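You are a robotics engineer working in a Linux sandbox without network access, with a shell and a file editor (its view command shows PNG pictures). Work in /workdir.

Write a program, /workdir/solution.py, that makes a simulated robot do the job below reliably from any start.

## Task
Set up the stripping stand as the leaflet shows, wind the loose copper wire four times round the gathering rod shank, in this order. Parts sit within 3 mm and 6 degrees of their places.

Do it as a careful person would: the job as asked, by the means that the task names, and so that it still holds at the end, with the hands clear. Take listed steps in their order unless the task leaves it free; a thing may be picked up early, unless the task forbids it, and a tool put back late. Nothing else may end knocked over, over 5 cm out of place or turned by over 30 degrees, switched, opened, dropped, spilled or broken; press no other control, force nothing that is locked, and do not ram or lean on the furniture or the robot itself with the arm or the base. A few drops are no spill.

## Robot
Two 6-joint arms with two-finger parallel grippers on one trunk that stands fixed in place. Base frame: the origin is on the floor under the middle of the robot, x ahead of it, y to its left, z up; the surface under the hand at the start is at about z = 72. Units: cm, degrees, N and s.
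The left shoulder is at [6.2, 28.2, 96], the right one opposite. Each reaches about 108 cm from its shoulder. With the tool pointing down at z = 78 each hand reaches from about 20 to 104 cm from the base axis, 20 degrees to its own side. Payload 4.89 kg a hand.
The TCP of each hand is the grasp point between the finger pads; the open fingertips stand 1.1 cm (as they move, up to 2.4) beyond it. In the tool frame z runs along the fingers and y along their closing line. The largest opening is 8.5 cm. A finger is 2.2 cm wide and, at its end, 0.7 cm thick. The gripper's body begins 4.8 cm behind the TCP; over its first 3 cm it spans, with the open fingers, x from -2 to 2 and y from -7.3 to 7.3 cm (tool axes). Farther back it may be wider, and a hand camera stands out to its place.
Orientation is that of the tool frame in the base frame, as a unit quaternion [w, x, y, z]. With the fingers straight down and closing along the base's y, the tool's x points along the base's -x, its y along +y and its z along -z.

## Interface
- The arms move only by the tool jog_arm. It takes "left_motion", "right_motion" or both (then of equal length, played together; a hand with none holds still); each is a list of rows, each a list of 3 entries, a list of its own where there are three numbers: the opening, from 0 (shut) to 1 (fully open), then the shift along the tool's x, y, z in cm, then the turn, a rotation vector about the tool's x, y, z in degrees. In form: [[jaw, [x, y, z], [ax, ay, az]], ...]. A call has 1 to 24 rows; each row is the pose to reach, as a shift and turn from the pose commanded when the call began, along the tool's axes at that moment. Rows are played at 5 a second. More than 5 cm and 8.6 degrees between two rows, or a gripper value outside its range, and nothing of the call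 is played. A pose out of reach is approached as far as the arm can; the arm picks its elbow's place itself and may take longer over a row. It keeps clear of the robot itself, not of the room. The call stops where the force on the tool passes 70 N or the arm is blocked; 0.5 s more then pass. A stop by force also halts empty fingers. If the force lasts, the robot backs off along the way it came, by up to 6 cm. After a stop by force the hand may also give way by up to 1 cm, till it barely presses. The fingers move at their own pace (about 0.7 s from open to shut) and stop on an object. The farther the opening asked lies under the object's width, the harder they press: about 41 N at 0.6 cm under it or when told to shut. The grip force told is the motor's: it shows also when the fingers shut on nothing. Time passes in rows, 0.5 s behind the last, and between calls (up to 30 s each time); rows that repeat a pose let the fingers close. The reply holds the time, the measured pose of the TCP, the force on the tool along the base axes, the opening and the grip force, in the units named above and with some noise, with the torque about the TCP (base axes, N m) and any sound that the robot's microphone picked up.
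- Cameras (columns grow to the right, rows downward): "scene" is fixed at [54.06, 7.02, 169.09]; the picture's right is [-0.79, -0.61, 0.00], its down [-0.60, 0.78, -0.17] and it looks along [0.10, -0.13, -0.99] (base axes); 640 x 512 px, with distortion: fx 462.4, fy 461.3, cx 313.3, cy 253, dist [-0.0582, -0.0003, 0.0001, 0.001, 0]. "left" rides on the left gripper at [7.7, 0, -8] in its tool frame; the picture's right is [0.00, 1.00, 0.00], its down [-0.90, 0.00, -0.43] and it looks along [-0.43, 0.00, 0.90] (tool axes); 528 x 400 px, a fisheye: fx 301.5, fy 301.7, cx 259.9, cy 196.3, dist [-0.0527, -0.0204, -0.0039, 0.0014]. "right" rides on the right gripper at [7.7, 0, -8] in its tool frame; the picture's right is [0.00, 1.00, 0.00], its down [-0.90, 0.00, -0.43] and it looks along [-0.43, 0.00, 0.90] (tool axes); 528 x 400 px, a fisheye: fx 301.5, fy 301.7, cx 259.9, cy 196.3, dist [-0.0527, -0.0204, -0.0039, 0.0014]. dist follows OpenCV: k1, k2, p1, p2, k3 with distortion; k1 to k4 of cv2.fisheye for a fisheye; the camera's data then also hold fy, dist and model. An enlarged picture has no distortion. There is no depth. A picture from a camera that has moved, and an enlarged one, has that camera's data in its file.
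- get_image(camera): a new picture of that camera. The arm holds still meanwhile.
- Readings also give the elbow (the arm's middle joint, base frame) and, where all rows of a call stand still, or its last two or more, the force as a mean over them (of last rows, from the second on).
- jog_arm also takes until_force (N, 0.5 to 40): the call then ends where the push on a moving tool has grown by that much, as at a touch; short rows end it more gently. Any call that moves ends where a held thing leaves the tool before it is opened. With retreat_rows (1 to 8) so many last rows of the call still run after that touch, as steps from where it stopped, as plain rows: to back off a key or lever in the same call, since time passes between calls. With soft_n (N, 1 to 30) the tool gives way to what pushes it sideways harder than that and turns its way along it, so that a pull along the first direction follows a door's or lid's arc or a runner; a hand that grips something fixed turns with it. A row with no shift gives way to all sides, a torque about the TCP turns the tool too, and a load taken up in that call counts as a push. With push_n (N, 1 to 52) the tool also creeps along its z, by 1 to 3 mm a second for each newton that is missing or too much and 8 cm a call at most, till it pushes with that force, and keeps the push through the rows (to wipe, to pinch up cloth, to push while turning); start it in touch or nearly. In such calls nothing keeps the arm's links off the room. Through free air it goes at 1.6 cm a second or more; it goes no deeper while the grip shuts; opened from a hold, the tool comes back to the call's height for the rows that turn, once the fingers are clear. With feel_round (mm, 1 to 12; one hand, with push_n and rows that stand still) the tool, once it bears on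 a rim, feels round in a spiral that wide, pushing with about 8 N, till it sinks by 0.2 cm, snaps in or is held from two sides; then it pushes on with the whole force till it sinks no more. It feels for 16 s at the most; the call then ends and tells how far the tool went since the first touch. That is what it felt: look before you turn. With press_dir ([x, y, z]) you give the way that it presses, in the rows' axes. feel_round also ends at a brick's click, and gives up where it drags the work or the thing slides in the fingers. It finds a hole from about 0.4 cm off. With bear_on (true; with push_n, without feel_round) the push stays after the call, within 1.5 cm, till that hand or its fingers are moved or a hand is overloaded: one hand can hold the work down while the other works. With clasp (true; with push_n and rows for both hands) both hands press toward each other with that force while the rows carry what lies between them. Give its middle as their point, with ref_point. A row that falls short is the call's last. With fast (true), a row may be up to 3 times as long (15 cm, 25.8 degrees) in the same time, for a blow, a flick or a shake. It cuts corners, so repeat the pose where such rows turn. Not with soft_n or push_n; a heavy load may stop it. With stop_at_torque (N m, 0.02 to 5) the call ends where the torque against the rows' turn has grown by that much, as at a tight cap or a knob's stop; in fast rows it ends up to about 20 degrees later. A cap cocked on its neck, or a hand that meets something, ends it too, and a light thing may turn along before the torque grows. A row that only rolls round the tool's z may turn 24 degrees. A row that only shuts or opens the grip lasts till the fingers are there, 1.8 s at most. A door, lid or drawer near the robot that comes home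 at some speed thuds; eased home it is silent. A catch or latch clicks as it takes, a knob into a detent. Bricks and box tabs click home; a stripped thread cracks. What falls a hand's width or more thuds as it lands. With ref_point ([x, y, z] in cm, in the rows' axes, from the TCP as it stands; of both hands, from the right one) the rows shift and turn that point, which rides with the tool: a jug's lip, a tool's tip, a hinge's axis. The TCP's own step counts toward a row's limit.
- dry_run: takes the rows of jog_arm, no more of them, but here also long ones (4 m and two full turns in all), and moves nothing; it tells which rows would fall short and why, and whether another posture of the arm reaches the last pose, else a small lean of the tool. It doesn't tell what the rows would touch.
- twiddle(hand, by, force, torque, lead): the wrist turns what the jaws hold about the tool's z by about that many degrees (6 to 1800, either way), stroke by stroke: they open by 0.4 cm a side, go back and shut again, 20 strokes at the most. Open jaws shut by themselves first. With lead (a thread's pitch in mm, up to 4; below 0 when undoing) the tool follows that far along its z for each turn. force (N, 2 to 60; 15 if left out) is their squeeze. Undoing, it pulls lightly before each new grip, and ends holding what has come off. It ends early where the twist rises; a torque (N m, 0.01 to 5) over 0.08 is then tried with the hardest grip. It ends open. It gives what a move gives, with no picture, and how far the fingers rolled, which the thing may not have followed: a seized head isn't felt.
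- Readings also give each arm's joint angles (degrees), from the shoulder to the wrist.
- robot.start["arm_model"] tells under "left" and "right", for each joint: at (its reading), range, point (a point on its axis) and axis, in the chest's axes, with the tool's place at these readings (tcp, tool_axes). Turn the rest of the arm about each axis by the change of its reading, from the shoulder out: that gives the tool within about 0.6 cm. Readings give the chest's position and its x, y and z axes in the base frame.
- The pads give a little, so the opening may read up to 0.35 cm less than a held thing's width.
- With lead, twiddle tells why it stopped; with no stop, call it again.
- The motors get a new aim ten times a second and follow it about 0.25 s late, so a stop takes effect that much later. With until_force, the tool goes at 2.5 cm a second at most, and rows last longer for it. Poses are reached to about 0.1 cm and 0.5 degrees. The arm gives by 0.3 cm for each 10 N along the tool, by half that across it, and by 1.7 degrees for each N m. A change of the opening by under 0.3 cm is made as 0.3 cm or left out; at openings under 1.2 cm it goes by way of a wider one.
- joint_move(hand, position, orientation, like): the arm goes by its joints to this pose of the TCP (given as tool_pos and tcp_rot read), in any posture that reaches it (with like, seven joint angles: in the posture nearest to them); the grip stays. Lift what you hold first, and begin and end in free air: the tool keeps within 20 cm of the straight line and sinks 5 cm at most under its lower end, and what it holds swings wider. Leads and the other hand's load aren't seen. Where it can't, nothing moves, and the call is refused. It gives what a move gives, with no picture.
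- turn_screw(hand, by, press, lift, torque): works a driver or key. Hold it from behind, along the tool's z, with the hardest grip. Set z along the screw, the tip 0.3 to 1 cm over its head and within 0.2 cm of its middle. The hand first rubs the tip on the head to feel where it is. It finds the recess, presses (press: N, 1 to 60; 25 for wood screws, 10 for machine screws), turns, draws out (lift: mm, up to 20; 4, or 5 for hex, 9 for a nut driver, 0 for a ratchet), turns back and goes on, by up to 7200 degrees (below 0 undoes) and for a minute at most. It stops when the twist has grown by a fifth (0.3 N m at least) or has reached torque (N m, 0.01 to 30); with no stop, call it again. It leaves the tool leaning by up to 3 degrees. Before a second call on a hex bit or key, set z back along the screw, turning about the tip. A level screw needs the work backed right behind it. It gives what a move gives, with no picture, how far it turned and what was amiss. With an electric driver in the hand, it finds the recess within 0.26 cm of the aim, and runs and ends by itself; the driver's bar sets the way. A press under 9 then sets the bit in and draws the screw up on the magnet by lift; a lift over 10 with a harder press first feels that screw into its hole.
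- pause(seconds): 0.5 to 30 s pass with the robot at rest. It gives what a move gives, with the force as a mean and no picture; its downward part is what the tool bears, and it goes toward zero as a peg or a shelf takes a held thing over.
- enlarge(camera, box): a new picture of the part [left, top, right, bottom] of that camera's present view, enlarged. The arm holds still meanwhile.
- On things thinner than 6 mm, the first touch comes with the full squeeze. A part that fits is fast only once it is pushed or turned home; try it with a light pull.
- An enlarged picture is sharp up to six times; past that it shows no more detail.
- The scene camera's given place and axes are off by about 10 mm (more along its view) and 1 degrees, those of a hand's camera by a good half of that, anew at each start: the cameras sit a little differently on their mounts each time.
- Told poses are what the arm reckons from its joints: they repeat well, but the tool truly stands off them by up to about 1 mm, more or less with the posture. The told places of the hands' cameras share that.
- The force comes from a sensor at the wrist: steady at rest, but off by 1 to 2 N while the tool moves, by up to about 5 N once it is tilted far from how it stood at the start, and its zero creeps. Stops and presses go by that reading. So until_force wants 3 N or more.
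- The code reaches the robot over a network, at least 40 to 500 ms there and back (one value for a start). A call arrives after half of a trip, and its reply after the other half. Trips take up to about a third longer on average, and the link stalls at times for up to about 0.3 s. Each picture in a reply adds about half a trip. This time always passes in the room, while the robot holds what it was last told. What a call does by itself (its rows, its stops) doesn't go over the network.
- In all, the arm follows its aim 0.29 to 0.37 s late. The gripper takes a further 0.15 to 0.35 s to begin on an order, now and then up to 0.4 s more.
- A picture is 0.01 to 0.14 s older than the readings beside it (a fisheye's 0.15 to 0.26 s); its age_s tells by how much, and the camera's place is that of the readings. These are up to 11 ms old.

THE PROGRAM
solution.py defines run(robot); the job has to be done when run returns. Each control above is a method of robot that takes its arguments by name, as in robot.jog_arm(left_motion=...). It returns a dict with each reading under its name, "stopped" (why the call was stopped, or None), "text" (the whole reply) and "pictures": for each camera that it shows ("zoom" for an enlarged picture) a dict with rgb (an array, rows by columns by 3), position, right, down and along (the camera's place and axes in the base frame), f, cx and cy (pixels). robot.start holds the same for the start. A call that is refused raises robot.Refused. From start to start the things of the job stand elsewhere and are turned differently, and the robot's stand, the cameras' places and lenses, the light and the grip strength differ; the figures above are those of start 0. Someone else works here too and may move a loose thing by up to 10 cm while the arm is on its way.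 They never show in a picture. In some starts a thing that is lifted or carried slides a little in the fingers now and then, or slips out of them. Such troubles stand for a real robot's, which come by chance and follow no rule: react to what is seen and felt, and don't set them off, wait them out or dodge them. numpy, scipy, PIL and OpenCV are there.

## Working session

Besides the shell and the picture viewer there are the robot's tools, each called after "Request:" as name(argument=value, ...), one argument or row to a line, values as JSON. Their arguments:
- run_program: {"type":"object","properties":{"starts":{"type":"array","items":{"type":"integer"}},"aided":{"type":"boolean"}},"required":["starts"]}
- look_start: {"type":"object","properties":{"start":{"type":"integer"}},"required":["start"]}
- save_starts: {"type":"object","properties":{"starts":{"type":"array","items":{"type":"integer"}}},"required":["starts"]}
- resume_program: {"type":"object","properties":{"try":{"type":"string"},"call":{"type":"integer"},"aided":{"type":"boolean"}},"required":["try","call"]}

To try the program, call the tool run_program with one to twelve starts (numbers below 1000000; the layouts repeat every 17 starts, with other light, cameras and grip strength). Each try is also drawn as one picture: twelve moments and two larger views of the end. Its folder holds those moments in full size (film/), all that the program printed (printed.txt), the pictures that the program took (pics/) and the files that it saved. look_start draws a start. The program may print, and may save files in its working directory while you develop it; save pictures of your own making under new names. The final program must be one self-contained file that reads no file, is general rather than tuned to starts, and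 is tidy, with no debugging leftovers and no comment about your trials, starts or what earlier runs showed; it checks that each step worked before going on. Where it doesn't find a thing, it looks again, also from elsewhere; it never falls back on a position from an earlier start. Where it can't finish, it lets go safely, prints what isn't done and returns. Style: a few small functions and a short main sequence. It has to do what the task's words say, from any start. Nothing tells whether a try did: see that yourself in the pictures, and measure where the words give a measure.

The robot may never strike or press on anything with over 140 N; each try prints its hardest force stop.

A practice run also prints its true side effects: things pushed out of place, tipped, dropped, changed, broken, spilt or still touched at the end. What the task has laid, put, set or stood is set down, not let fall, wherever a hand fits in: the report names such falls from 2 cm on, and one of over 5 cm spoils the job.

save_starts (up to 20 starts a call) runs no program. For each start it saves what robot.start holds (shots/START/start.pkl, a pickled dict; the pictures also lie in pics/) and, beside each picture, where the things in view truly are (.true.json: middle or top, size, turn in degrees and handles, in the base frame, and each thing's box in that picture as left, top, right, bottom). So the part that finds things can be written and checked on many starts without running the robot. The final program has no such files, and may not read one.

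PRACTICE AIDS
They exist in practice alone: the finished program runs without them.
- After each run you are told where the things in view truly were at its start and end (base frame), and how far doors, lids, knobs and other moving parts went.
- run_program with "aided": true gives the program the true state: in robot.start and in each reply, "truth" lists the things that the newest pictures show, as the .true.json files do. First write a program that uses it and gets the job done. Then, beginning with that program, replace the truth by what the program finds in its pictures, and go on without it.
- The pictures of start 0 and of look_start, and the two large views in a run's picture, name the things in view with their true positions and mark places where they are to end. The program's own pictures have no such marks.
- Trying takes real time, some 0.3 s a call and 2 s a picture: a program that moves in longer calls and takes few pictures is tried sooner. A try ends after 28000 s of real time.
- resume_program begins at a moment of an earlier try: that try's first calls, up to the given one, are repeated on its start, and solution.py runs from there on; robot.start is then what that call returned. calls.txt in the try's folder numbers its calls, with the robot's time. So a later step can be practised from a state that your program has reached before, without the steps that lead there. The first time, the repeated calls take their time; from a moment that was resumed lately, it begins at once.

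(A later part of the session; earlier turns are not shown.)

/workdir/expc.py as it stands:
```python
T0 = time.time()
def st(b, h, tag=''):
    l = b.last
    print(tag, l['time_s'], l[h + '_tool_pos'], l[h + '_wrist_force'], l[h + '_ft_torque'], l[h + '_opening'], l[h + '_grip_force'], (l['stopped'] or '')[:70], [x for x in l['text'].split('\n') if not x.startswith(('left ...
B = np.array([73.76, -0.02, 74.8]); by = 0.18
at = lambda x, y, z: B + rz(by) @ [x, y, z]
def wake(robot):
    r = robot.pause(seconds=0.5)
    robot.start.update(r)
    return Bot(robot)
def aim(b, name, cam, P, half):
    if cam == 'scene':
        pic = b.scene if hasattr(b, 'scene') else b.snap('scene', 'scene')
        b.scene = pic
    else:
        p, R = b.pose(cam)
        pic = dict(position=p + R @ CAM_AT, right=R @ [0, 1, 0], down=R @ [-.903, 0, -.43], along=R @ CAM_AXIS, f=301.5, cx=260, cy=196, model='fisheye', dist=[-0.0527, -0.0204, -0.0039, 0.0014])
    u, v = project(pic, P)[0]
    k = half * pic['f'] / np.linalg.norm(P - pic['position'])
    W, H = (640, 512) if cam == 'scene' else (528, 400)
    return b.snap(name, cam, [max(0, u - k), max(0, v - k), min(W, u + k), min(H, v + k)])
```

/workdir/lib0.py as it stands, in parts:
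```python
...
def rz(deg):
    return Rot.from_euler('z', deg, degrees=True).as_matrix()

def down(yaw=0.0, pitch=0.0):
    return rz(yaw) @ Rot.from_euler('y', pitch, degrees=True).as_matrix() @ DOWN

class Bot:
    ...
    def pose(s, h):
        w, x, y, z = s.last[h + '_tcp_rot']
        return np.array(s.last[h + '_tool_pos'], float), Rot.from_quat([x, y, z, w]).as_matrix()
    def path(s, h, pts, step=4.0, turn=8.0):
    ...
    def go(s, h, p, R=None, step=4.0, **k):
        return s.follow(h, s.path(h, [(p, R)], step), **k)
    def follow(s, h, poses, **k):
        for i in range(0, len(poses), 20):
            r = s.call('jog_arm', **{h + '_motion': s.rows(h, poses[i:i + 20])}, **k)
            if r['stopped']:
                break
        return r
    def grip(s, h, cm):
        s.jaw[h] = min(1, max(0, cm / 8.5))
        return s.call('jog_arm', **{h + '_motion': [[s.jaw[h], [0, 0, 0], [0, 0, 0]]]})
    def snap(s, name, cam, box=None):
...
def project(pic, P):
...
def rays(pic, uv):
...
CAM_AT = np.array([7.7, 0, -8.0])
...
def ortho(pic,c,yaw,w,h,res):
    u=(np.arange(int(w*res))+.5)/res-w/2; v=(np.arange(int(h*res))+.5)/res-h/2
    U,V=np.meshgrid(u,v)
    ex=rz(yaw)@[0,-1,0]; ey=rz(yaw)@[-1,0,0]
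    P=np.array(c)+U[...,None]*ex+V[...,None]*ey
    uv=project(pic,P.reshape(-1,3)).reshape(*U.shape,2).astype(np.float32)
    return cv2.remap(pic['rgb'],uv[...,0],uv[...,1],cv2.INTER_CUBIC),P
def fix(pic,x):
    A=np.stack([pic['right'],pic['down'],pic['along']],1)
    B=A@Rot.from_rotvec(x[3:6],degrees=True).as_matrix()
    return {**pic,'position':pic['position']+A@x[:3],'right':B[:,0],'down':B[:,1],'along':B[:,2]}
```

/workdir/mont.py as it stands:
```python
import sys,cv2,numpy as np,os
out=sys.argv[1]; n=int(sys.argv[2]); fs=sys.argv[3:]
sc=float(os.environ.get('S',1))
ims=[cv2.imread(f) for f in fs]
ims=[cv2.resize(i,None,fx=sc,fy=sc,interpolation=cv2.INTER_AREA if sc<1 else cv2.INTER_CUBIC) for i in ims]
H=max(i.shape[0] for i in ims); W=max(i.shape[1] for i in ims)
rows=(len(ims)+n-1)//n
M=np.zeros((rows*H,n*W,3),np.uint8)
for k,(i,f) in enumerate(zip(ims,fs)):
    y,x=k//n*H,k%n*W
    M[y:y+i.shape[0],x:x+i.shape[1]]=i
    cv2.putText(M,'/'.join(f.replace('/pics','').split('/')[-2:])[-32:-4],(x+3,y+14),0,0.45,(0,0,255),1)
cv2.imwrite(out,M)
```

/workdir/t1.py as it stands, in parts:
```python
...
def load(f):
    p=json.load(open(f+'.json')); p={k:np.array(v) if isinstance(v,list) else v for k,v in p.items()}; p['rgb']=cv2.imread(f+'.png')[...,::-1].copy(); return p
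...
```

View /workdir/tmp/a.png

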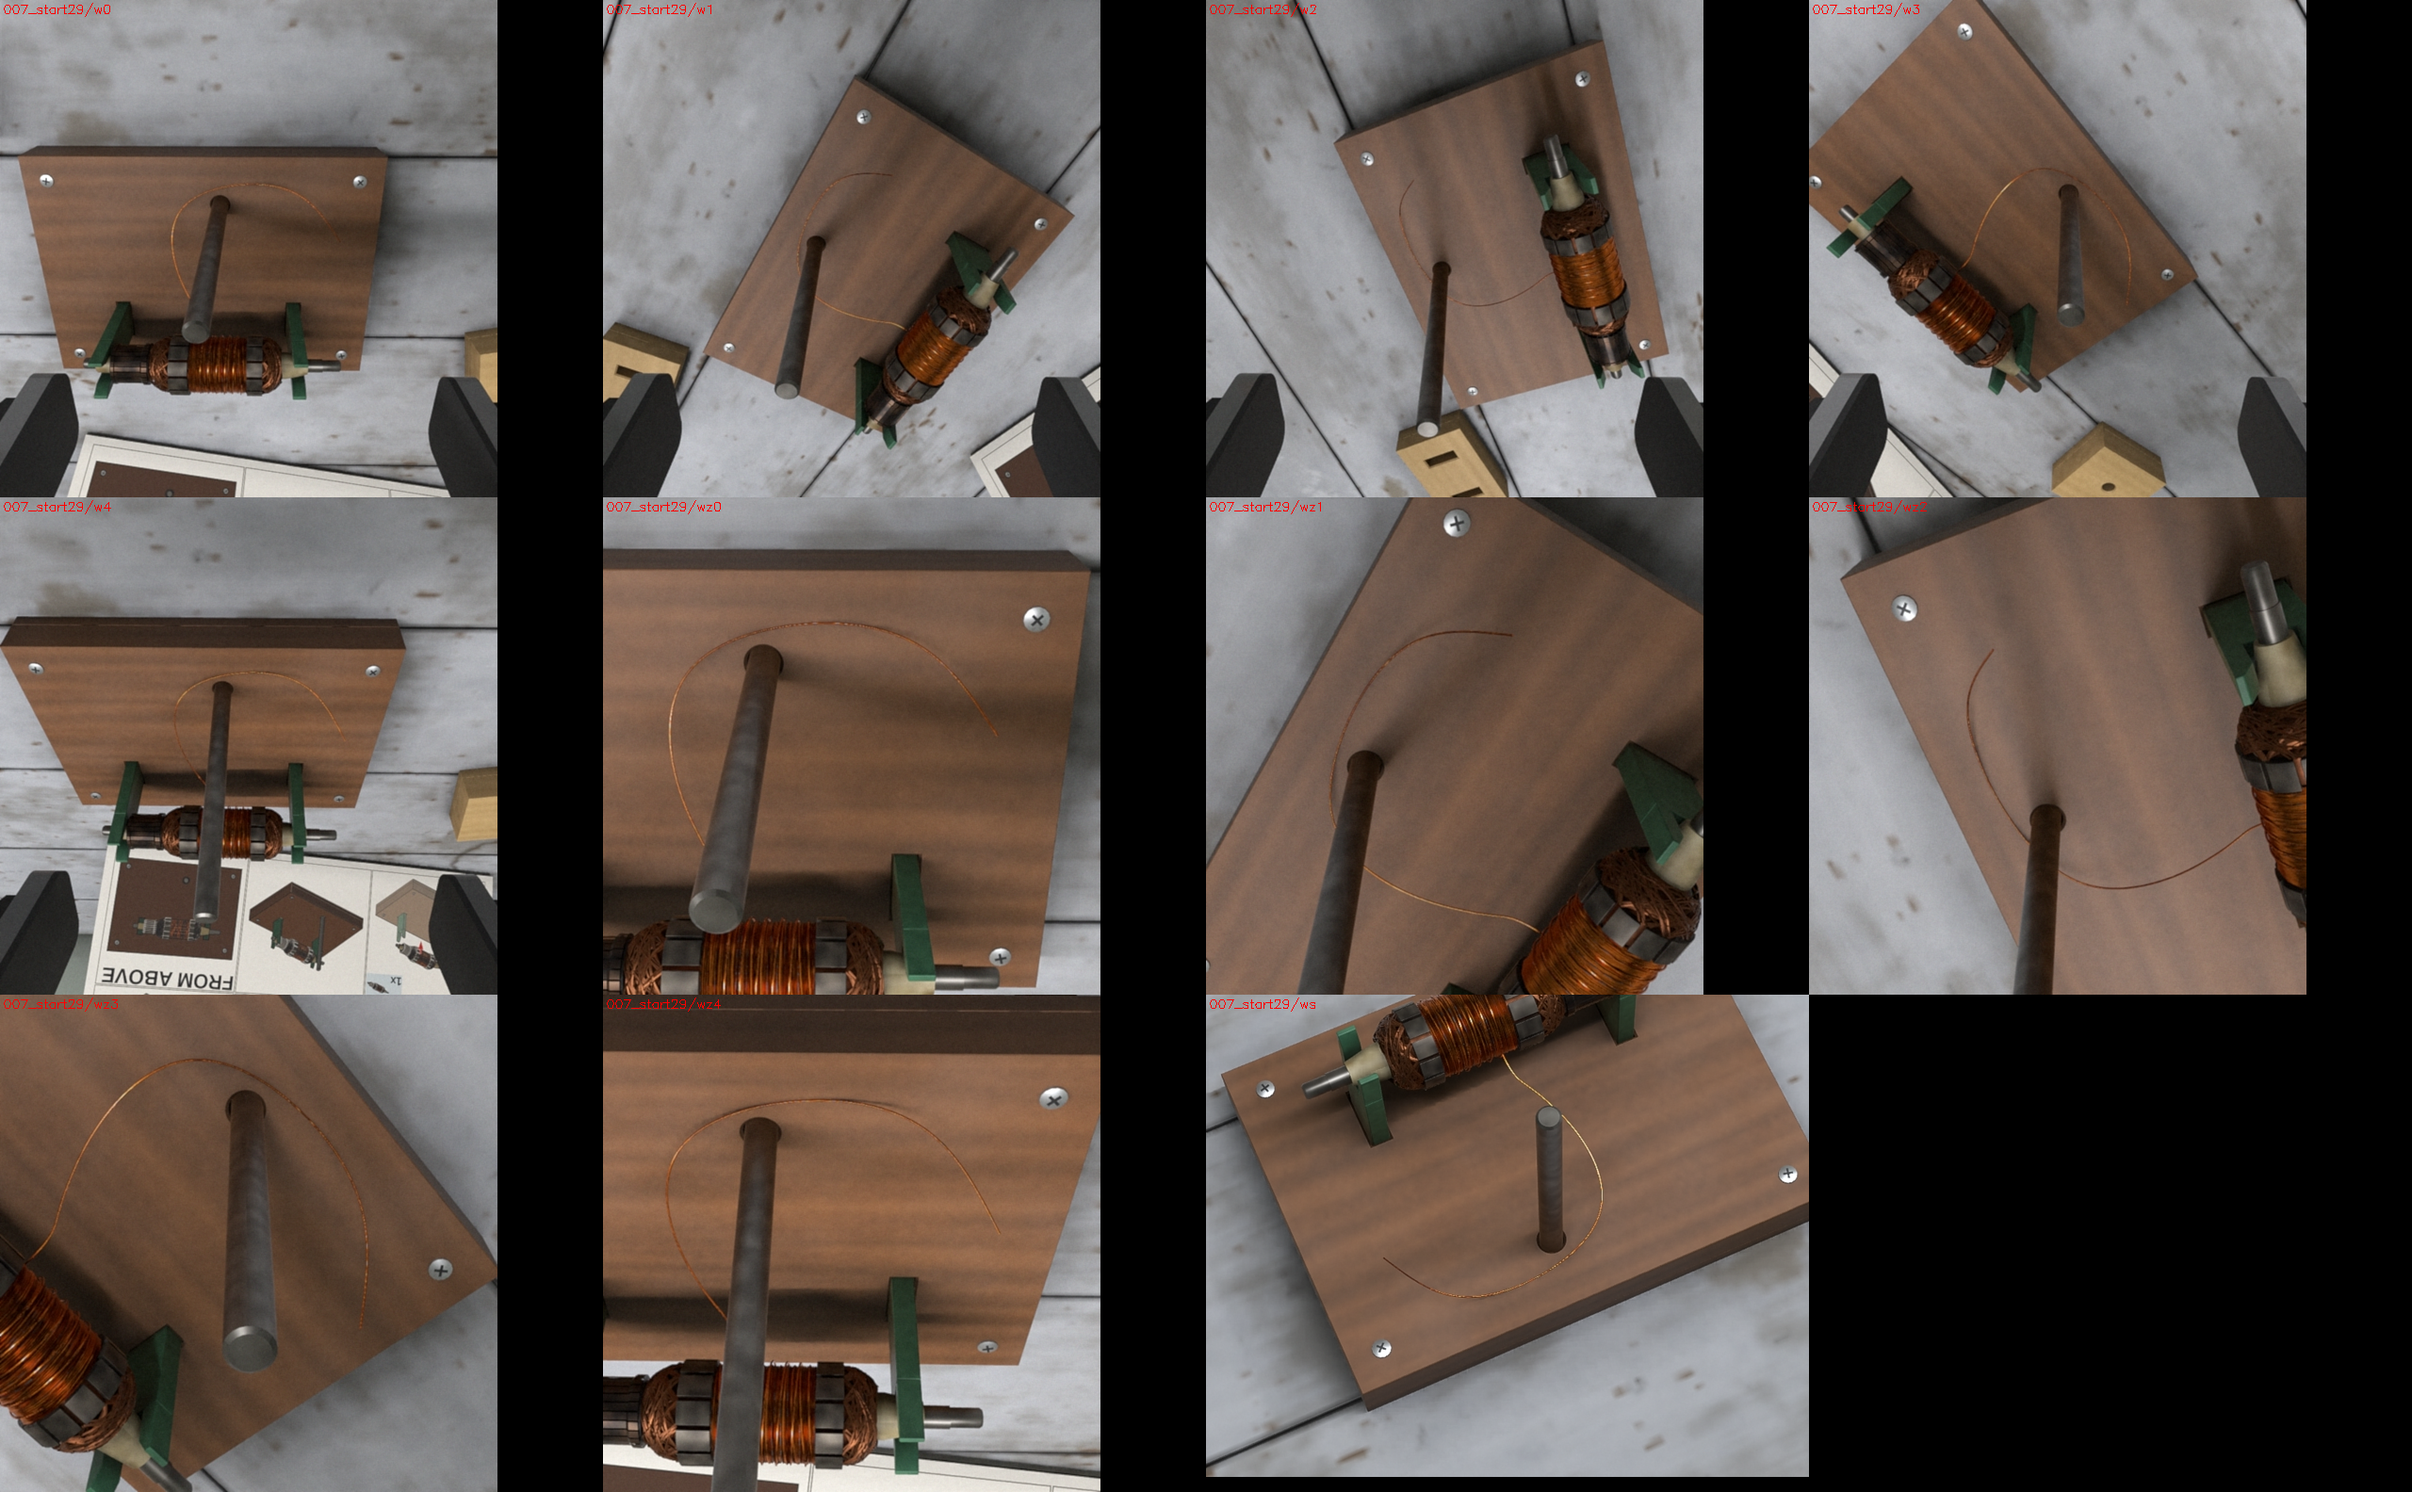

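```bash
cd /workdir; cat > t2.py <<'EOF'
from lib0 import *
from scipy.optimize import least_squares
D='runs/007_start29'
pics=[pickle.load(open(f'{D}/w{i}.pkl','rb')) for i in range(5)]
B = np.array([73.76, -0.02, 74.8])
obs=[]
for i,p in enumerate(pics):
    im,P=ortho(p,B,0,28,22,30)
    f=im.astype(float)
    brown=((f[...,0]-f[...,2])/(f.sum(2)+1)>0.06).astype(np.uint8)
    n,l,st,ce=cv2.connectedComponentsWithStats(1-brown)
    for k in range(1,n):
        a=st[k,4]/900
        if .4<a<.8 and f[l==k].mean()>90:
            q=P[l==k].mean(0)
            if np.abs(np.abs(q-B)[:2]-[6.5,9.5]).max()>1: continue
            j=(q[0]>75)*2+(q[1]>1)
            obs.append((i,j,project(p,q)[0]))
S=np.array([[-6.5,-9.5,.08],[-6.5,9.5,.08],[6.5,-9.5,.08],[6.5,9.5,.08]])
def res(x):
    W=x[6:9]+S@rz(x[9]).T
    r=[project(fix(pics[i],x),W[j])[0]-uv for i,j,uv in obs]
    return np.r_[np.ravel(r)/.4,x[:3]/.5,x[3:6]/.6]
s=least_squares(res,np.r_[np.zeros(6),B,0])
print(len(obs),s.x.round(3),np.abs(s.fun).max())
np.save('tmp/left29.npy',s.x[:6])
zs=[fix(pickle.load(open(f'{D}/wz{i}.pkl','rb')),s.x) for i in range(5)]
k=2560/2444
tips=[(1010,745,1,1),(1532,644,2,1),(2020,658,3,1),(365,1345,0,2),(1013,1250,1,2)]
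A=np.zeros((3,3));bb=np.zeros(3)
for p,(u,v,c,r) in zip(zs,tips):
    d=rays(p,[[u*k-640*c,v*k-528*r]])[0]; M=np.eye(3)-np.outer(d,d); A+=M; bb+=M@p['position']
T=np.linalg.solve(A,bb); print(T)
for p,(u,v,c,r) in zip(zs,tips): print(project(p,T)-[u*k-640*c,v*k-528*r])
print(pics[0]['state'].get('truth'))
ims=[ortho(p,[71,3,T[2]],0,16,14,40)[0] for p in zs[:4]]
cv2.imwrite('tmp/a.png',np.vstack([np.hstack(ims[:2]),np.hstack(ims[2:])])[...,::-1])
EOF
python3 t2.py
```

```text
14 [-5.9000e-02 -6.7600e-01  6.0800e-01 -1.1700e-01 -4.2200e-01 -4.9200e-01
  7.3746e+01 -4.3000e-02  7.4633e+01  2.7800e-01] 2.1022731125557925
[69.88939545  7.99631681 77.55668843]
[[ 0.20227482 -0.36356885]]
[[ 0.4939192  -0.09658877]]
[[-0.84047451  0.49214768]]
[[-0.63886861  0.86760942]]
[[-0.40015899 -0.66365569]]
[{'name': 'stand fork', 'centre': [77.3, 5.8, 77.0], 'size': [0.8, 2.6, 8.4], 'yaw': -90.0, 'tilt': 0, 'foot_top_z': [72.8, 81.2]}, {'name': 'stand fork', 'centre': [77.3, -5.9, 77.0], 'size': [0.8, 2.6, 8.4], 'yaw': -90.0, 'tilt': 0, 'foot_top_z': [72.8, 81.2]}, {'name': 'gathering rod', 'centre': [68.8, 1.0, 80.5], 'size': [1.0, 1.0, 15.5], 'yaw': -79.0, 'tilt': 0, 'foot_top_z': [72.8, 88.3]}, {'name': 'scorched armature', 'centre': [77.3, 0.6, 79.6], 'size': [15.5, 3.6, 3.6], 'yaw': -90.0, 'tilt': 1, 'foot_top_z': [77.7, 81.5]}, {'name': 'loose copper wire', 'centre': [75.6, 1.3, 78.7], 'corners': [[79.0, 2.3, 79.4], [70.0, 8.0, 77.7], [67.6, 1.4, 74.8], [72.1, -1.8, 76.2]], 'top_z': 81.4}, {'name': 'gathering rod shank', 'top': [68.8, 1.0, 80.5], 'size': [11.4, 1.0], 'yaw': 90.0}, {'name': 'slotted block', 'centre': [62.4, -18.8, 73.1], 'size': [10.0, 6.0, 2.2], 'yaw': -83.0, 'tilt': 0, 'foot_top_z': [72.0, 74.2]}, {'name': 'rod block', 'centre': [83.0, 23.7, 73.4], 'size': [7.0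, 7.0, 2.8], 'yaw': -79.0, 'tilt': 0, 'foot_top_z': [72.0, 74.8]}, {'name': 'leaflet', 'centre': [104.6, 7.2, 85.3], 'size': [42.0, 19.3, 26.5], 'yaw': -102.0, 'tilt': 0, 'foot_top_z': [72.0, 98.5]}]
```

View /workdir/tmp/a.png

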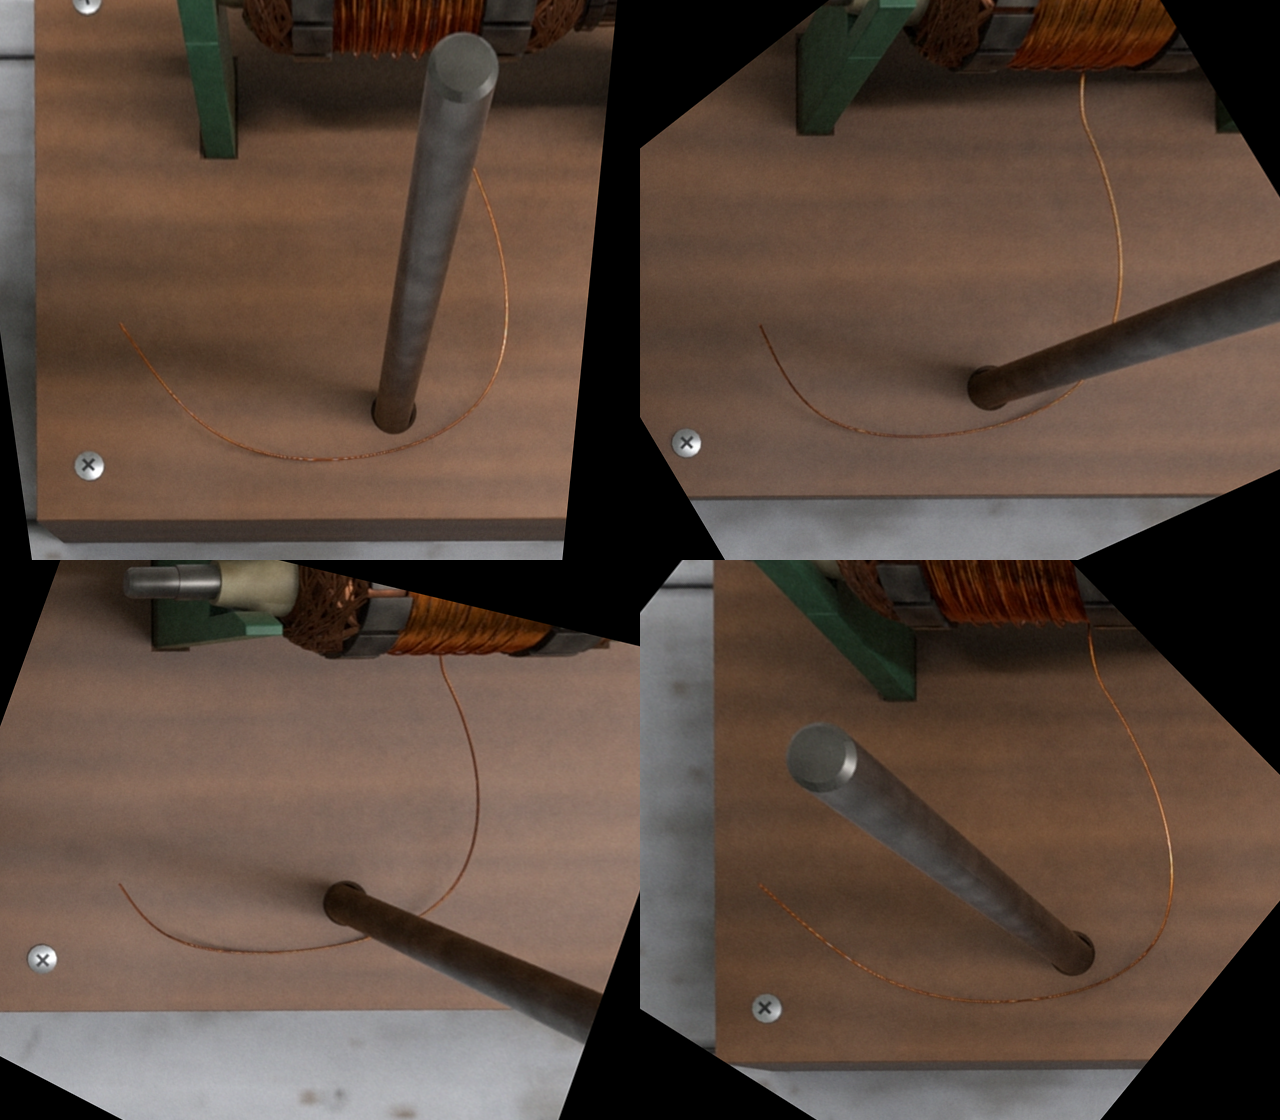

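```bash
cd /workdir; cat >> expc.py <<'EOF'
def look_R(eye, target):
    d = np.array(target, float) - eye; d /= np.linalg.norm(d)
    yaw = np.degrees(np.arctan2(d[1], d[0])); dep = np.degrees(np.arcsin(-d[2]))
    R = down(yaw, -(64.54 - dep))
    return np.array(eye) - R @ CAM_AT, R
EOF
cat > exp.py <<'EOF'
def run(robot):
    b = wake(robot)
    h = 'left'
    rod = at(-5, 1, 0)
    p, R = look_R(np.array([55, -38, 100.]), rod + [0, 0, 6])
    b.go('right', p, R); st(b, 'right', p)
    R = down(33)
    g = np.array([69.1, 7.4, 78.9])
    b.jaw[h] = 2 / 8.5
    b.go(h, g + [0, 0, 17], R); b.go(h, g + [0, 0, 3], R, step=2, until_force=4); b.go(h, g, R, step=1, until_force=4); st(b, h, 'down')
    b.snap('g0', h, [180, 150, 340, 310])
    b.grip(h, 0); st(b, h, 'grip')
    b.snap('g1', h, [180, 150, 340, 310])
    aim(b, 'g2', 'right', rod + [0, 0, 6], 13)
    b.go(h, [66, 7.4, 84], R, step=1); st(b, h, 'up')
    b.go(h, [61, 2, 87], R, step=1); st(b, h, 'up')
    aim(b, 'g3', 'right', rod + [-3, 0, 6], 15)
    for x in (58, 55, 52, 49):
        b.go(h, [x, -0.5, 87], R, step=.6); st(b, h, 'pull')
        aim(b, f'p{x}', 'right', rod + [-5, 0, 6], 18)
    b.snap('g4', h, [130, 130, 390, 390])
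    print([t for t in b.last['truth'] if 'wire' in t['name'] or 'arma' in t['name']])
EOF
cat lib0.py expc.py exp.py > solution.py
```

```text
(no output)
```

Request:
resume_program(
  try="runs/006_start29",
  call=56,
  aided=true,
)

```text
start 29: the program ran to its end; ended at 127 s after 21 calls; force stops 0; side effects: strip wire is still touched; picture: runs/008_start29/film.png
truly, at the start (base frame, cm): stand fork middle [62.1, -16.3, 77.2], turned -83.0 degrees; stand fork middle [62.7, -21.3, 77.2], turned -83.0 degrees; gathering rod middle [83.0, 23.7, 80.5], turned -79.0 degrees; scorched armature middle [72.3, 26.0, 73.8], turned -88.0 degrees; loose copper wire middle [70.3, 26.6, 73.4]; gathering rod shank top [83.0, 23.7, 80.5], turned -86.0 degrees; slotted block middle [62.4, -18.8, 73.1], turned -83.0 degrees; rod block middle [83.0, 23.7, 73.4], turned -79.0 degrees
truly, at the end (base frame, cm): stand fork middle [77.3, 5.9, 77.0], turned -90.0 degrees; stand fork middle [77.3, -6.0, 77.0], turned -90.0 degrees; gathering rod middle [68.8, 1.0, 80.5], turned -79.0 degrees; scorched armature middle [77.4, 0.2, 79.6], turned -89.0 degrees; loose copper wire middle [71.4, 0.3, 80.3]; gathering rod shank top [68.8, 1.0, 80.5], turned 90.0 degrees; slotted block middle [62.4, -18.8, 73.1], turned -83.0 degrees; rod block middle [83.0, 23.7, 73.4], turned -79.0 degrees
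[ 58.6730532  -27.59663328  98.74754595] 101.1 [58.66, -27.64, 98.79] [0.5, -0.8, 2.5] [-0.07, 0.1, -0.01] 3.04 0.2  [] 2
down 113.0 [69.02, 7.41, 78.95] [0.2, -0.1, -0.1] [0.02, 0.03, 0.02] 2.05 0.0  [] 9
grip 114.6 [69.01, 7.42, 78.96] [0.1, 0.2, 0.1] [-0.04, 0.02, 0.02] 0.0 21.9  [] 12
up 116.8 [66.09, 7.37, 84.04] [0.3, 0.4, -0.6] [-0.07, 0.02, 0.0] 0.0 21.9  [] 16
up 119.1 [60.92, 2.1, 86.93] [0.0, -0.3, -0.5] [0.05, -0.03, 0.01] 0.0 21.7  [] 21
pull 121.3 [58.03, -0.57, 87.04] [0.3, 0.0, 0.0] [0.0, -0.01, 0.01] 0.0 21.4  [] 26
pull 123.3 [55.02, -0.48, 87.02] [0.7, 0.1, 0.0] [-0.01, 0.01, 0.01] 0.0 21.1  [] 31
pull 125.3 [51.98, -0.49, 86.96] [0.3, -0.5, 0.0] [0.09, -0.06, -0.01] 0.0 21.8  [] 36
pull 127.2 [49.05, -0.51, 87.05] [0.6, -1.3, -0.1] [0.2, -0.02, 0.0] 0.0 22.0  [] 40
[{'name': 'scorched armature', 'centre': [77.4, 0.2, 79.6], 'size': [15.5, 3.6, 3.6], 'yaw': -89.0, 'tilt': 49, 'foot_top_z': [77.0, 82.1]}, {'name': 'loose copper wire', 'centre': [71.4, 0.3, 80.3], 'corners': [[79.0, 0.1, 79.4], [79.0, 1.9, 79.5], [48.9, -0.6, 84.7], [48.9, -0.6, 84.7]], 'top_z': 85.8}]
```

```bash
cd /workdir; cd runs/008*; python3 ../../mont.py ../../tmp/a.png 3 g0.png g1.png g2.png g3.png p58.png p55.png p52.png p49.png g4.png
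```

```text
(no output)
```

View /workdir/tmp/a.png

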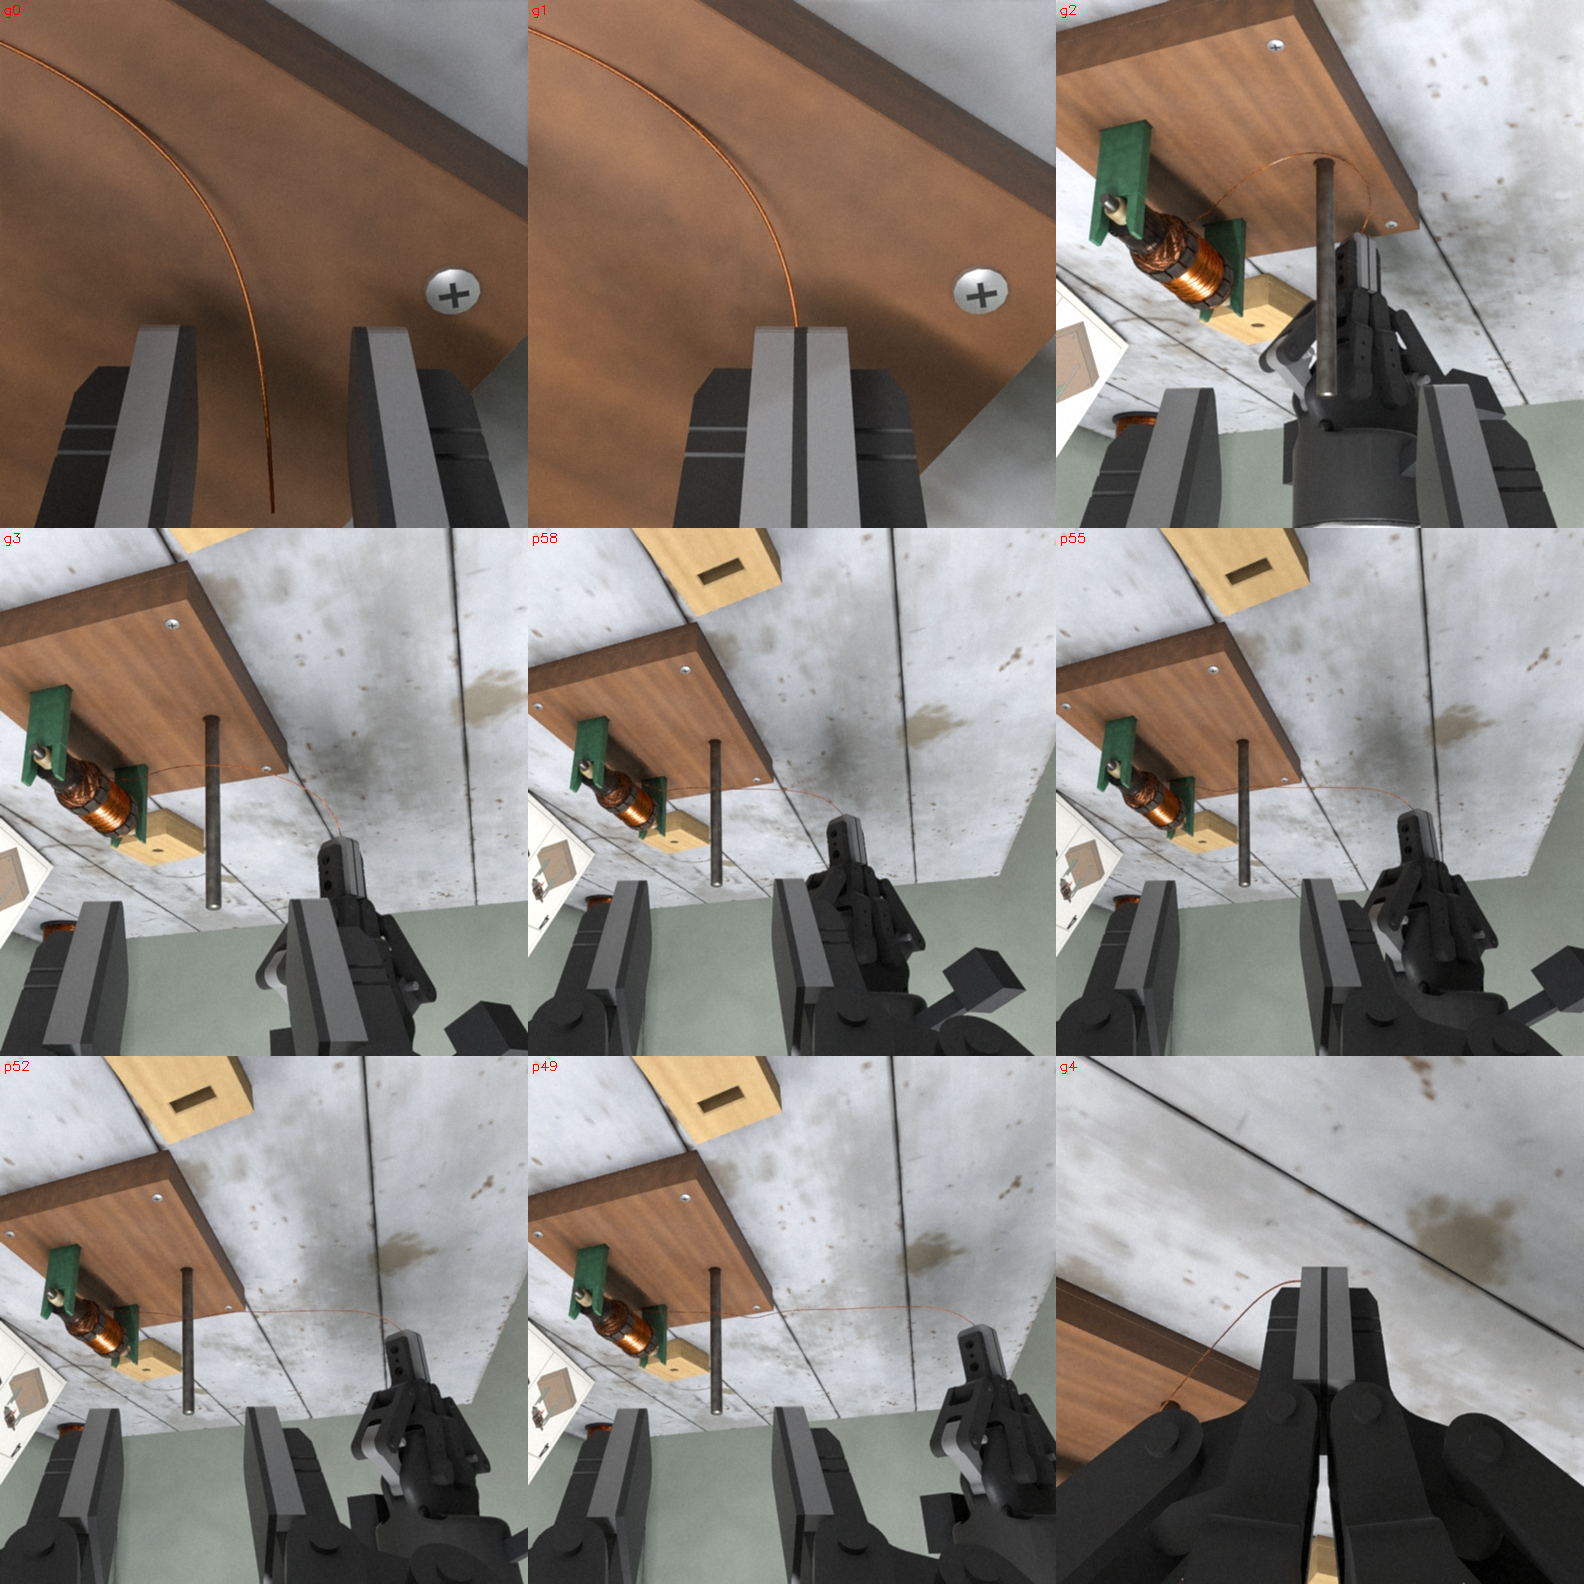

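```bash
cd /workdir; cat > exp.py <<'EOF'
def run(robot):
    b = wake(robot)
    h = 'left'
    b.jaw[h] = 0
    rod = at(-5, 1, 0)
    p, R = look_R(np.array([52, -48, 98.]), rod + [0, 0, 12])
    b.jaw['right'] = 1
    b.go('right', p, R); st(b, 'right', p)
    R = down(33)
    r0 = 19.8
    f = lambda t: rod + [(r0 - 3.2 * t) * np.cos(np.pi - 2 * np.pi * t), (r0 - 3.2 * t) * np.sin(np.pi - 2 * np.pi * t), 87.5 - 74.8]
    for k in range(17):
        n = int(np.ceil((r0 - .8 * k) * np.pi / 2 / 2.2))
        b.follow(h, [(f(k / 4 + i / 4 / n), R) for i in range(1, n + 1)]); st(b, h, (k + 1) / 4)
        if k % 2 == 1 or k == 16:
            aim(b, f'q{k:02d}', 'right', rod + [0, 0, 7], 8)
        if np.linalg.norm(b.last['left_wrist_force']) > 15: break
    b.grip(h, 2)
    p, _ = b.pose(h)
    b.go(h, p + [0, 0, 10], R, step=1.5)
    aim(b, f'q20', 'right', rod + [0, 0, 7], 8)
    b.go(h, [60, 32, 100], down(0))
    aim(b, 'q21', 'scene', rod + [0, 0, 6], 10)
    print([t for t in b.last['truth'] if 'wire' in t['name'] or 'arma' in t['name']])
EOF
cat lib0.py expc.py exp.py > solution.py
```

```text
(no output)
```

Request:
resume_program(
  try="runs/008_start29",
  call=77,
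  aided=true,
)

```text
start 29: the program crashed; ended at 139 s after 7 calls; force stops 0; side effects: strip wire is still touched; picture: runs/009_start29/film.png
truly, at the start (base frame, cm): stand fork middle [62.1, -16.3, 77.2], turned -83.0 degrees; stand fork middle [62.7, -21.3, 77.2], turned -83.0 degrees; gathering rod middle [83.0, 23.7, 80.5], turned -79.0 degrees; scorched armature middle [72.3, 26.0, 73.8], turned -88.0 degrees; loose copper wire middle [70.3, 26.6, 73.4]; gathering rod shank top [83.0, 23.7, 80.5], turned -86.0 degrees; slotted block middle [62.4, -18.8, 73.1], turned -83.0 degrees; rod block middle [83.0, 23.7, 73.4], turned -79.0 degrees
truly, at the end (base frame, cm): stand fork middle [77.3, 5.9, 77.0], turned -90.0 degrees; stand fork middle [77.3, -6.0, 77.0], turned -90.0 degrees; gathering rod middle [69.2, 1.0, 80.6], turned -79.0 degrees; scorched armature middle [77.4, 0.2, 79.6], turned -89.0 degrees; loose copper wire middle [77.2, 0.7, 80.6]; gathering rod shank top [69.2, 1.0, 80.6], turned -5.0 degrees; leaflet middle [104.6, 7.2, 85.3], turned -102.0 degrees; rod block middle [83.0, 23.7, 73.4], turned -79.0 degrees; slotted block middle [62.4, -18.8, 73.1], turned -83.0 degrees
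[ 55.57398173 -37.55668148  99.20571673] 130.4 [55.62, -37.6, 99.23] [0.8, -1.1, 3.9] [-0.26, 0.17, 0.02] 8.51 0.1  [] 39
0.25 134.1 [68.76, 19.92, 87.51] [0.3, -0.3, 0.8] [0.02, 0.04, -0.01] 0.0 22.1  [] 47
0.5 137.5 [86.97, 1.01, 87.49] [-0.4, 0.4, 0.0] [-0.03, 0.04, -0.01] 0.0 21.6  [] 55
0.75 138.7 [86.7, -0.61, 87.51] [-0.9, 0.1, 0.1] [0.0, -0.1, 0.0] 0.0 21.9  [] 58
Traceback (most recent call last):
  File "solution.py", line 152, in run
    b.follow(h, [(f(k / 4 + i / 4 / n), R) for i in range(1, n + 1)]); st(b, h, (k + 1) / 4)
    ~~~~~~~~^^^^^^^^^^^^^^^^^^^^^^^^^^^^^^^^^^^^^^^^^^^^^^^^^^^^^^^^^
  File "solution.py", line 43, in follow
    r = s.call('jog_arm', **{h + '_motion': s.rows(h, poses[i:i + 20])}, **k)
  File "solution.py", line 19, in call
    r = getattr(s.r, name)(**k)
Refused: row 1 steps farther than a row can; nothing moved
```

```bash
cd /workdir; tail -3 runs/008*/calls.txt; cd runs/009*; python3 ../../mont.py ../../tmp/a.png 4 q*.png
```

```text
75 127.2 s jog_arm
76 127.2 s enlarge
77 127.3 s enlarge
```

View /workdir/tmp/a.png

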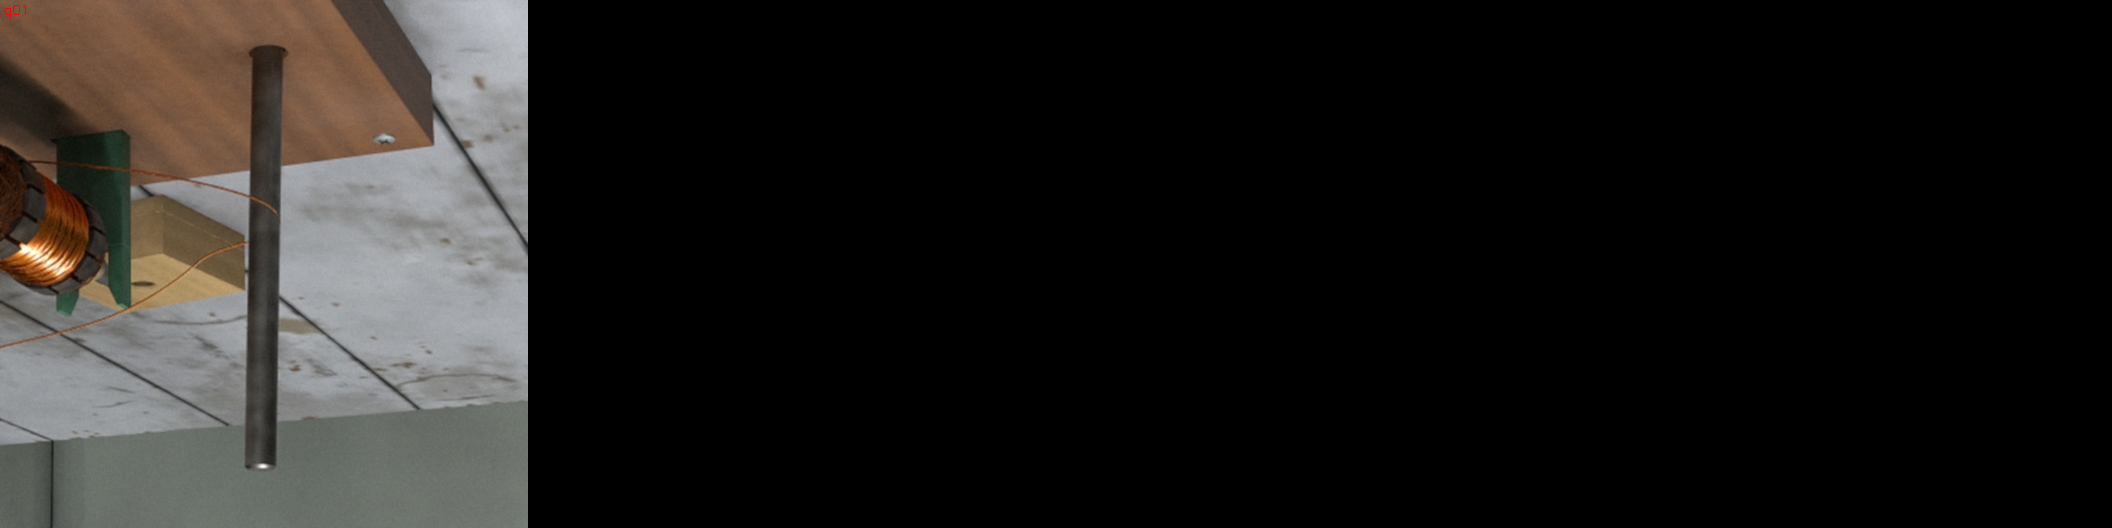

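```bash
cd /workdir; cat >> expc.py <<'EOF'
def stretch(h, p, R):
    S = np.array([6.0, 42.0 if h == 'left' else -42.0, 96.0])
    W = np.array(p) - 24.23 * R[:, 2] - S
    side = 1 if h == 'left' else -1
    a = np.arctan2(W[1], W[0]) + side * np.arcsin(12.75 / np.hypot(W[0], W[1]))
    f = np.array([np.cos(a), np.sin(a), 0]); n = np.array([-f[1], f[0], 0])
    ax = np.cross(R[:, 2], n); ax /= np.linalg.norm(ax)
    Q = W - 10.0 * ax
    return np.hypot(Q @ f, Q[2])
def leaned(h, p, R, lim=79.5):
    d = np.array(p)[:2] - [6, 42 if h == 'left' else -42]; d /= np.linalg.norm(d)
    for a in np.arange(0, 45, .5):
        Q = Rot.from_rotvec(np.array([d[1], -d[0], 0]) * a, degrees=True).as_matrix() @ R
        if stretch(h, p, Q) < lim: break
    return Q
def wind(b, h, rod, R, rad, z, t0, t1, tag, yaw=lambda t: 0, speed=2.2, every=2):
    def f(t):
        tip = rod + [rad(t) * np.cos(np.pi - 2 * np.pi * t), rad(t) * np.sin(np.pi - 2 * np.pi * t), z(t) - 74.8]
        Q = rz(yaw(t)) @ R
        Q = leaned(h, tip + [0, 0, 2.4], Q)
        return tip - 2.4 * Q[:, 2], Q
    for k in range(int(t0 * 4), int(t1 * 4)):
        n = max(5, int(np.ceil(rad(k / 4) * np.pi / 2 / speed)))
        b.follow(h, b.path(h, [f(k / 4 + i / 4 / n) for i in range(1, n + 1)]), **({})); st(b, h, (k + 1) / 4)
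        if k % every == every - 1 or k == int(t1 * 4) - 1:
            aim(b, f'{tag}{k:02d}', 'right', rod + [0, 0, 7], 7)
        if np.linalg.norm(b.last[h + '_wrist_force']) > 18: break
EOF
python3 -c "
exec(open('lib0.py').read()+open('expc.py').read())
print(stretch('left',[86.7,-.61,87.5],down(33)), stretch('left',[61.04,29.36,99.85],down(0)), np.hypot(50.91-6,28.08), stretch('right',[77.23, 1.58, 88.64],Rot.from_quat([0.123, 0.977, 0.002,-0.173]).as_matrix()))
print(leaned('left',[86.7,-.61,87.5],down(33))[:,2])
"
cat > exp.py <<'EOF'
def run(robot):
    b = wake(robot)
    h = 'left'
    b.jaw[h] = 0
    rod = at(-5, 1, 0)
    p, R = look_R(np.array([52, -42, 98.]), rod + [0, 0, 12])
    b.jaw['right'] = 1
    b.go('right', p, R); st(b, 'right', p)
    R = down(33)
    b.go(h, rod + [-12.5, 0, 87.2 - 74.8], R, step=1)
    wind(b, h, rod, R, lambda t: 12.5 - 3.2 * max(0, t - 2), lambda t: 84.8, 0, 4.25, 'q')
    b.grip(h, 2)
    p, _ = b.pose(h)
    b.go(h, p + [0, 0, 10], R, step=1.5)
    aim(b, f'q20', 'right', rod + [0, 0, 7], 7)
    b.go(h, [60, 32, 100], down(0))
    aim(b, 'q21', 'scene', rod + [0, 0, 6], 10)
    print([t for t in b.last['truth'] if 'wire' in t['name'] or 'arma' in t['name']])
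EOF
cat lib0.py expc.py exp.py > solution.py; sed -n 57,70p runs/008*/calls.txt
```

```text
81.88836909790082 53.054713720529676 52.96597492730592 81.73298466152127
[ 0.08475657 -0.04475189 -0.9953962 ]
57 98.4 s pause
58 101.1 s jog_arm
59 104.0 s jog_arm
60 111.2 s jog_arm
61 113.0 s jog_arm
62 113.1 s enlarge
63 114.6 s jog_arm
64 114.7 s enlarge
65 114.8 s enlarge
66 116.8 s jog_arm
67 119.1 s jog_arm
68 119.1 s enlarge
69 121.3 s jog_arm
70 121.3 s enlarge
```

Request:
resume_program(
  try="runs/008_start29",
  call=68,
  aided=true,
)

```text
start 29: the program ran to its end; ended at 170 s after 35 calls; force stops 0; side effects: none; picture: runs/010_start29/film.png
truly, at the start (base frame, cm): stand fork middle [62.1, -16.3, 77.2], turned -83.0 degrees; stand fork middle [62.7, -21.3, 77.2], turned -83.0 degrees; gathering rod middle [83.0, 23.7, 80.5], turned -79.0 degrees; scorched armature middle [72.3, 26.0, 73.8], turned -88.0 degrees; loose copper wire middle [70.3, 26.6, 73.4]; gathering rod shank top [83.0, 23.7, 80.5], turned -86.0 degrees; slotted block middle [62.4, -18.8, 73.1], turned -83.0 degrees; rod block middle [83.0, 23.7, 73.4], turned -79.0 degrees
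truly, at the end (base frame, cm): stand fork middle [77.3, 5.9, 77.0], turned -90.0 degrees; stand fork middle [77.3, -6.0, 77.0], turned -90.0 degrees; gathering rod middle [69.1, 0.8, 80.6], turned -58.0 degrees; scorched armature middle [77.4, 0.3, 79.6], turned -89.0 degrees; loose copper wire middle [74.7, 0.9, 80.6]; gathering rod shank top [69.1, 0.8, 80.6], turned -23.0 degrees; slotted block middle [62.4, -18.8, 73.1], turned -83.0 degrees; rod block middle [83.0, 23.7, 73.4], turned -79.0 degrees
[ 56.02049344 -31.69154146  98.92807062] 121.9 [56.01, -31.69, 98.88] [0.9, -0.8, 3.5] [-0.23, 0.19, 0.03] 8.51 0.1  [] 22
0.25 126.1 [68.66, 13.57, 87.14] [-0.3, -0.2, 0.2] [-0.04, -0.03, 0.0] 0.0 21.6  [] 30
0.5 128.6 [81.24, 0.93, 87.23] [-1.6, -0.1, -0.1] [0.02, -0.01, 0.0] 0.0 21.9  [] 36
0.75 131.2 [68.69, -11.46, 87.27] [0.4, 2.0, -0.3] [0.16, 0.02, -0.01] 0.0 21.8  [] 42
1.0 133.7 [56.32, 0.93, 87.21] [1.5, -0.7, -0.4] [0.1, 0.06, 0.01] 0.0 21.6  [] 48
1.25 136.3 [68.79, 13.38, 87.24] [-0.4, -2.4, -0.2] [0.04, -0.03, 0.0] 0.0 22.2  [] 55
1.5 138.8 [81.24, 0.99, 87.3] [-3.3, -0.1, -0.6] [0.04, -0.08, 0.01] 0.0 22.0  [] 61
1.75 141.4 [68.76, -11.47, 87.15] [0.0, 2.0, -0.4] [0.03, -0.03, 0.01] 0.0 22.1  [] 68
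2.0 143.9 [56.39, 1.0, 87.22] [0.0, -0.5, -0.3] [0.04, -0.15, -0.01] 0.0 21.5  [] 75
2.25 146.5 [68.72, 12.72, 87.19] [0.0, -1.3, -0.4] [-0.06, 0.03, 0.0] 0.0 21.6  [] 83
2.5 149.0 [79.6, 0.89, 87.21] [-0.4, 0.0, -0.7] [0.0, -0.02, 0.01] 0.0 22.1  [] 89
2.75 151.5 [68.74, -9.04, 87.31] [0.0, 0.9, 0.4] [-0.01, -0.03, 0.0] 0.0 21.8  [] 96
3.0 153.8 [59.48, 0.99, 87.22] [-0.2, -0.5, 0.2] [0.05, -0.13, 0.0] 0.0 22.1  [] 102
3.25 156.0 [68.8, 9.38, 87.16] [-0.5, -0.6, -0.2] [-0.03, -0.01, -0.01] 0.0 22.4  [] 109
3.5 158.1 [76.46, 0.93, 87.27] [-0.5, 0.3, -0.5] [-0.02, 0.03, 0.01] 0.0 21.7  [] 115
3.75 160.1 [68.75, -5.87, 87.2] [0.5, 0.6, 0.6] [0.06, 0.02, 0.0] 0.0 21.0  [] 121
4.0 161.8 [62.63, 1.01, 87.3] [0.4, -0.3, -0.2] [0.01, -0.06, 0.0] 0.0 21.6  [] 125
4.25 163.6 [68.76, 6.22, 87.19] [0.0, -0.4, -0.8] [-0.02, 0.06, -0.01] 0.0 21.7  [] 131
[{'name': 'scorched armature', 'centre': [77.4, 0.3, 79.6], 'size': [15.5, 3.6, 3.6], 'yaw': -89.0, 'tilt': 103, 'foot_top_z': [77.4, 81.8]}, {'name': 'loose copper wire', 'centre': [74.7, 0.9, 80.6], 'corners': [[79.1, 1.8, 79.9], [66.7, 5.0, 86.6], [66.2, 4.1, 85.2], [79.1, -0.5, 79.5]], 'top_z': 86.6}]
```

```bash
cd /workdir; cd runs/010*; S=0.75 python3 ../../mont.py ../../tmp/a.png 4 q*.png
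```

```text
(no output)
```

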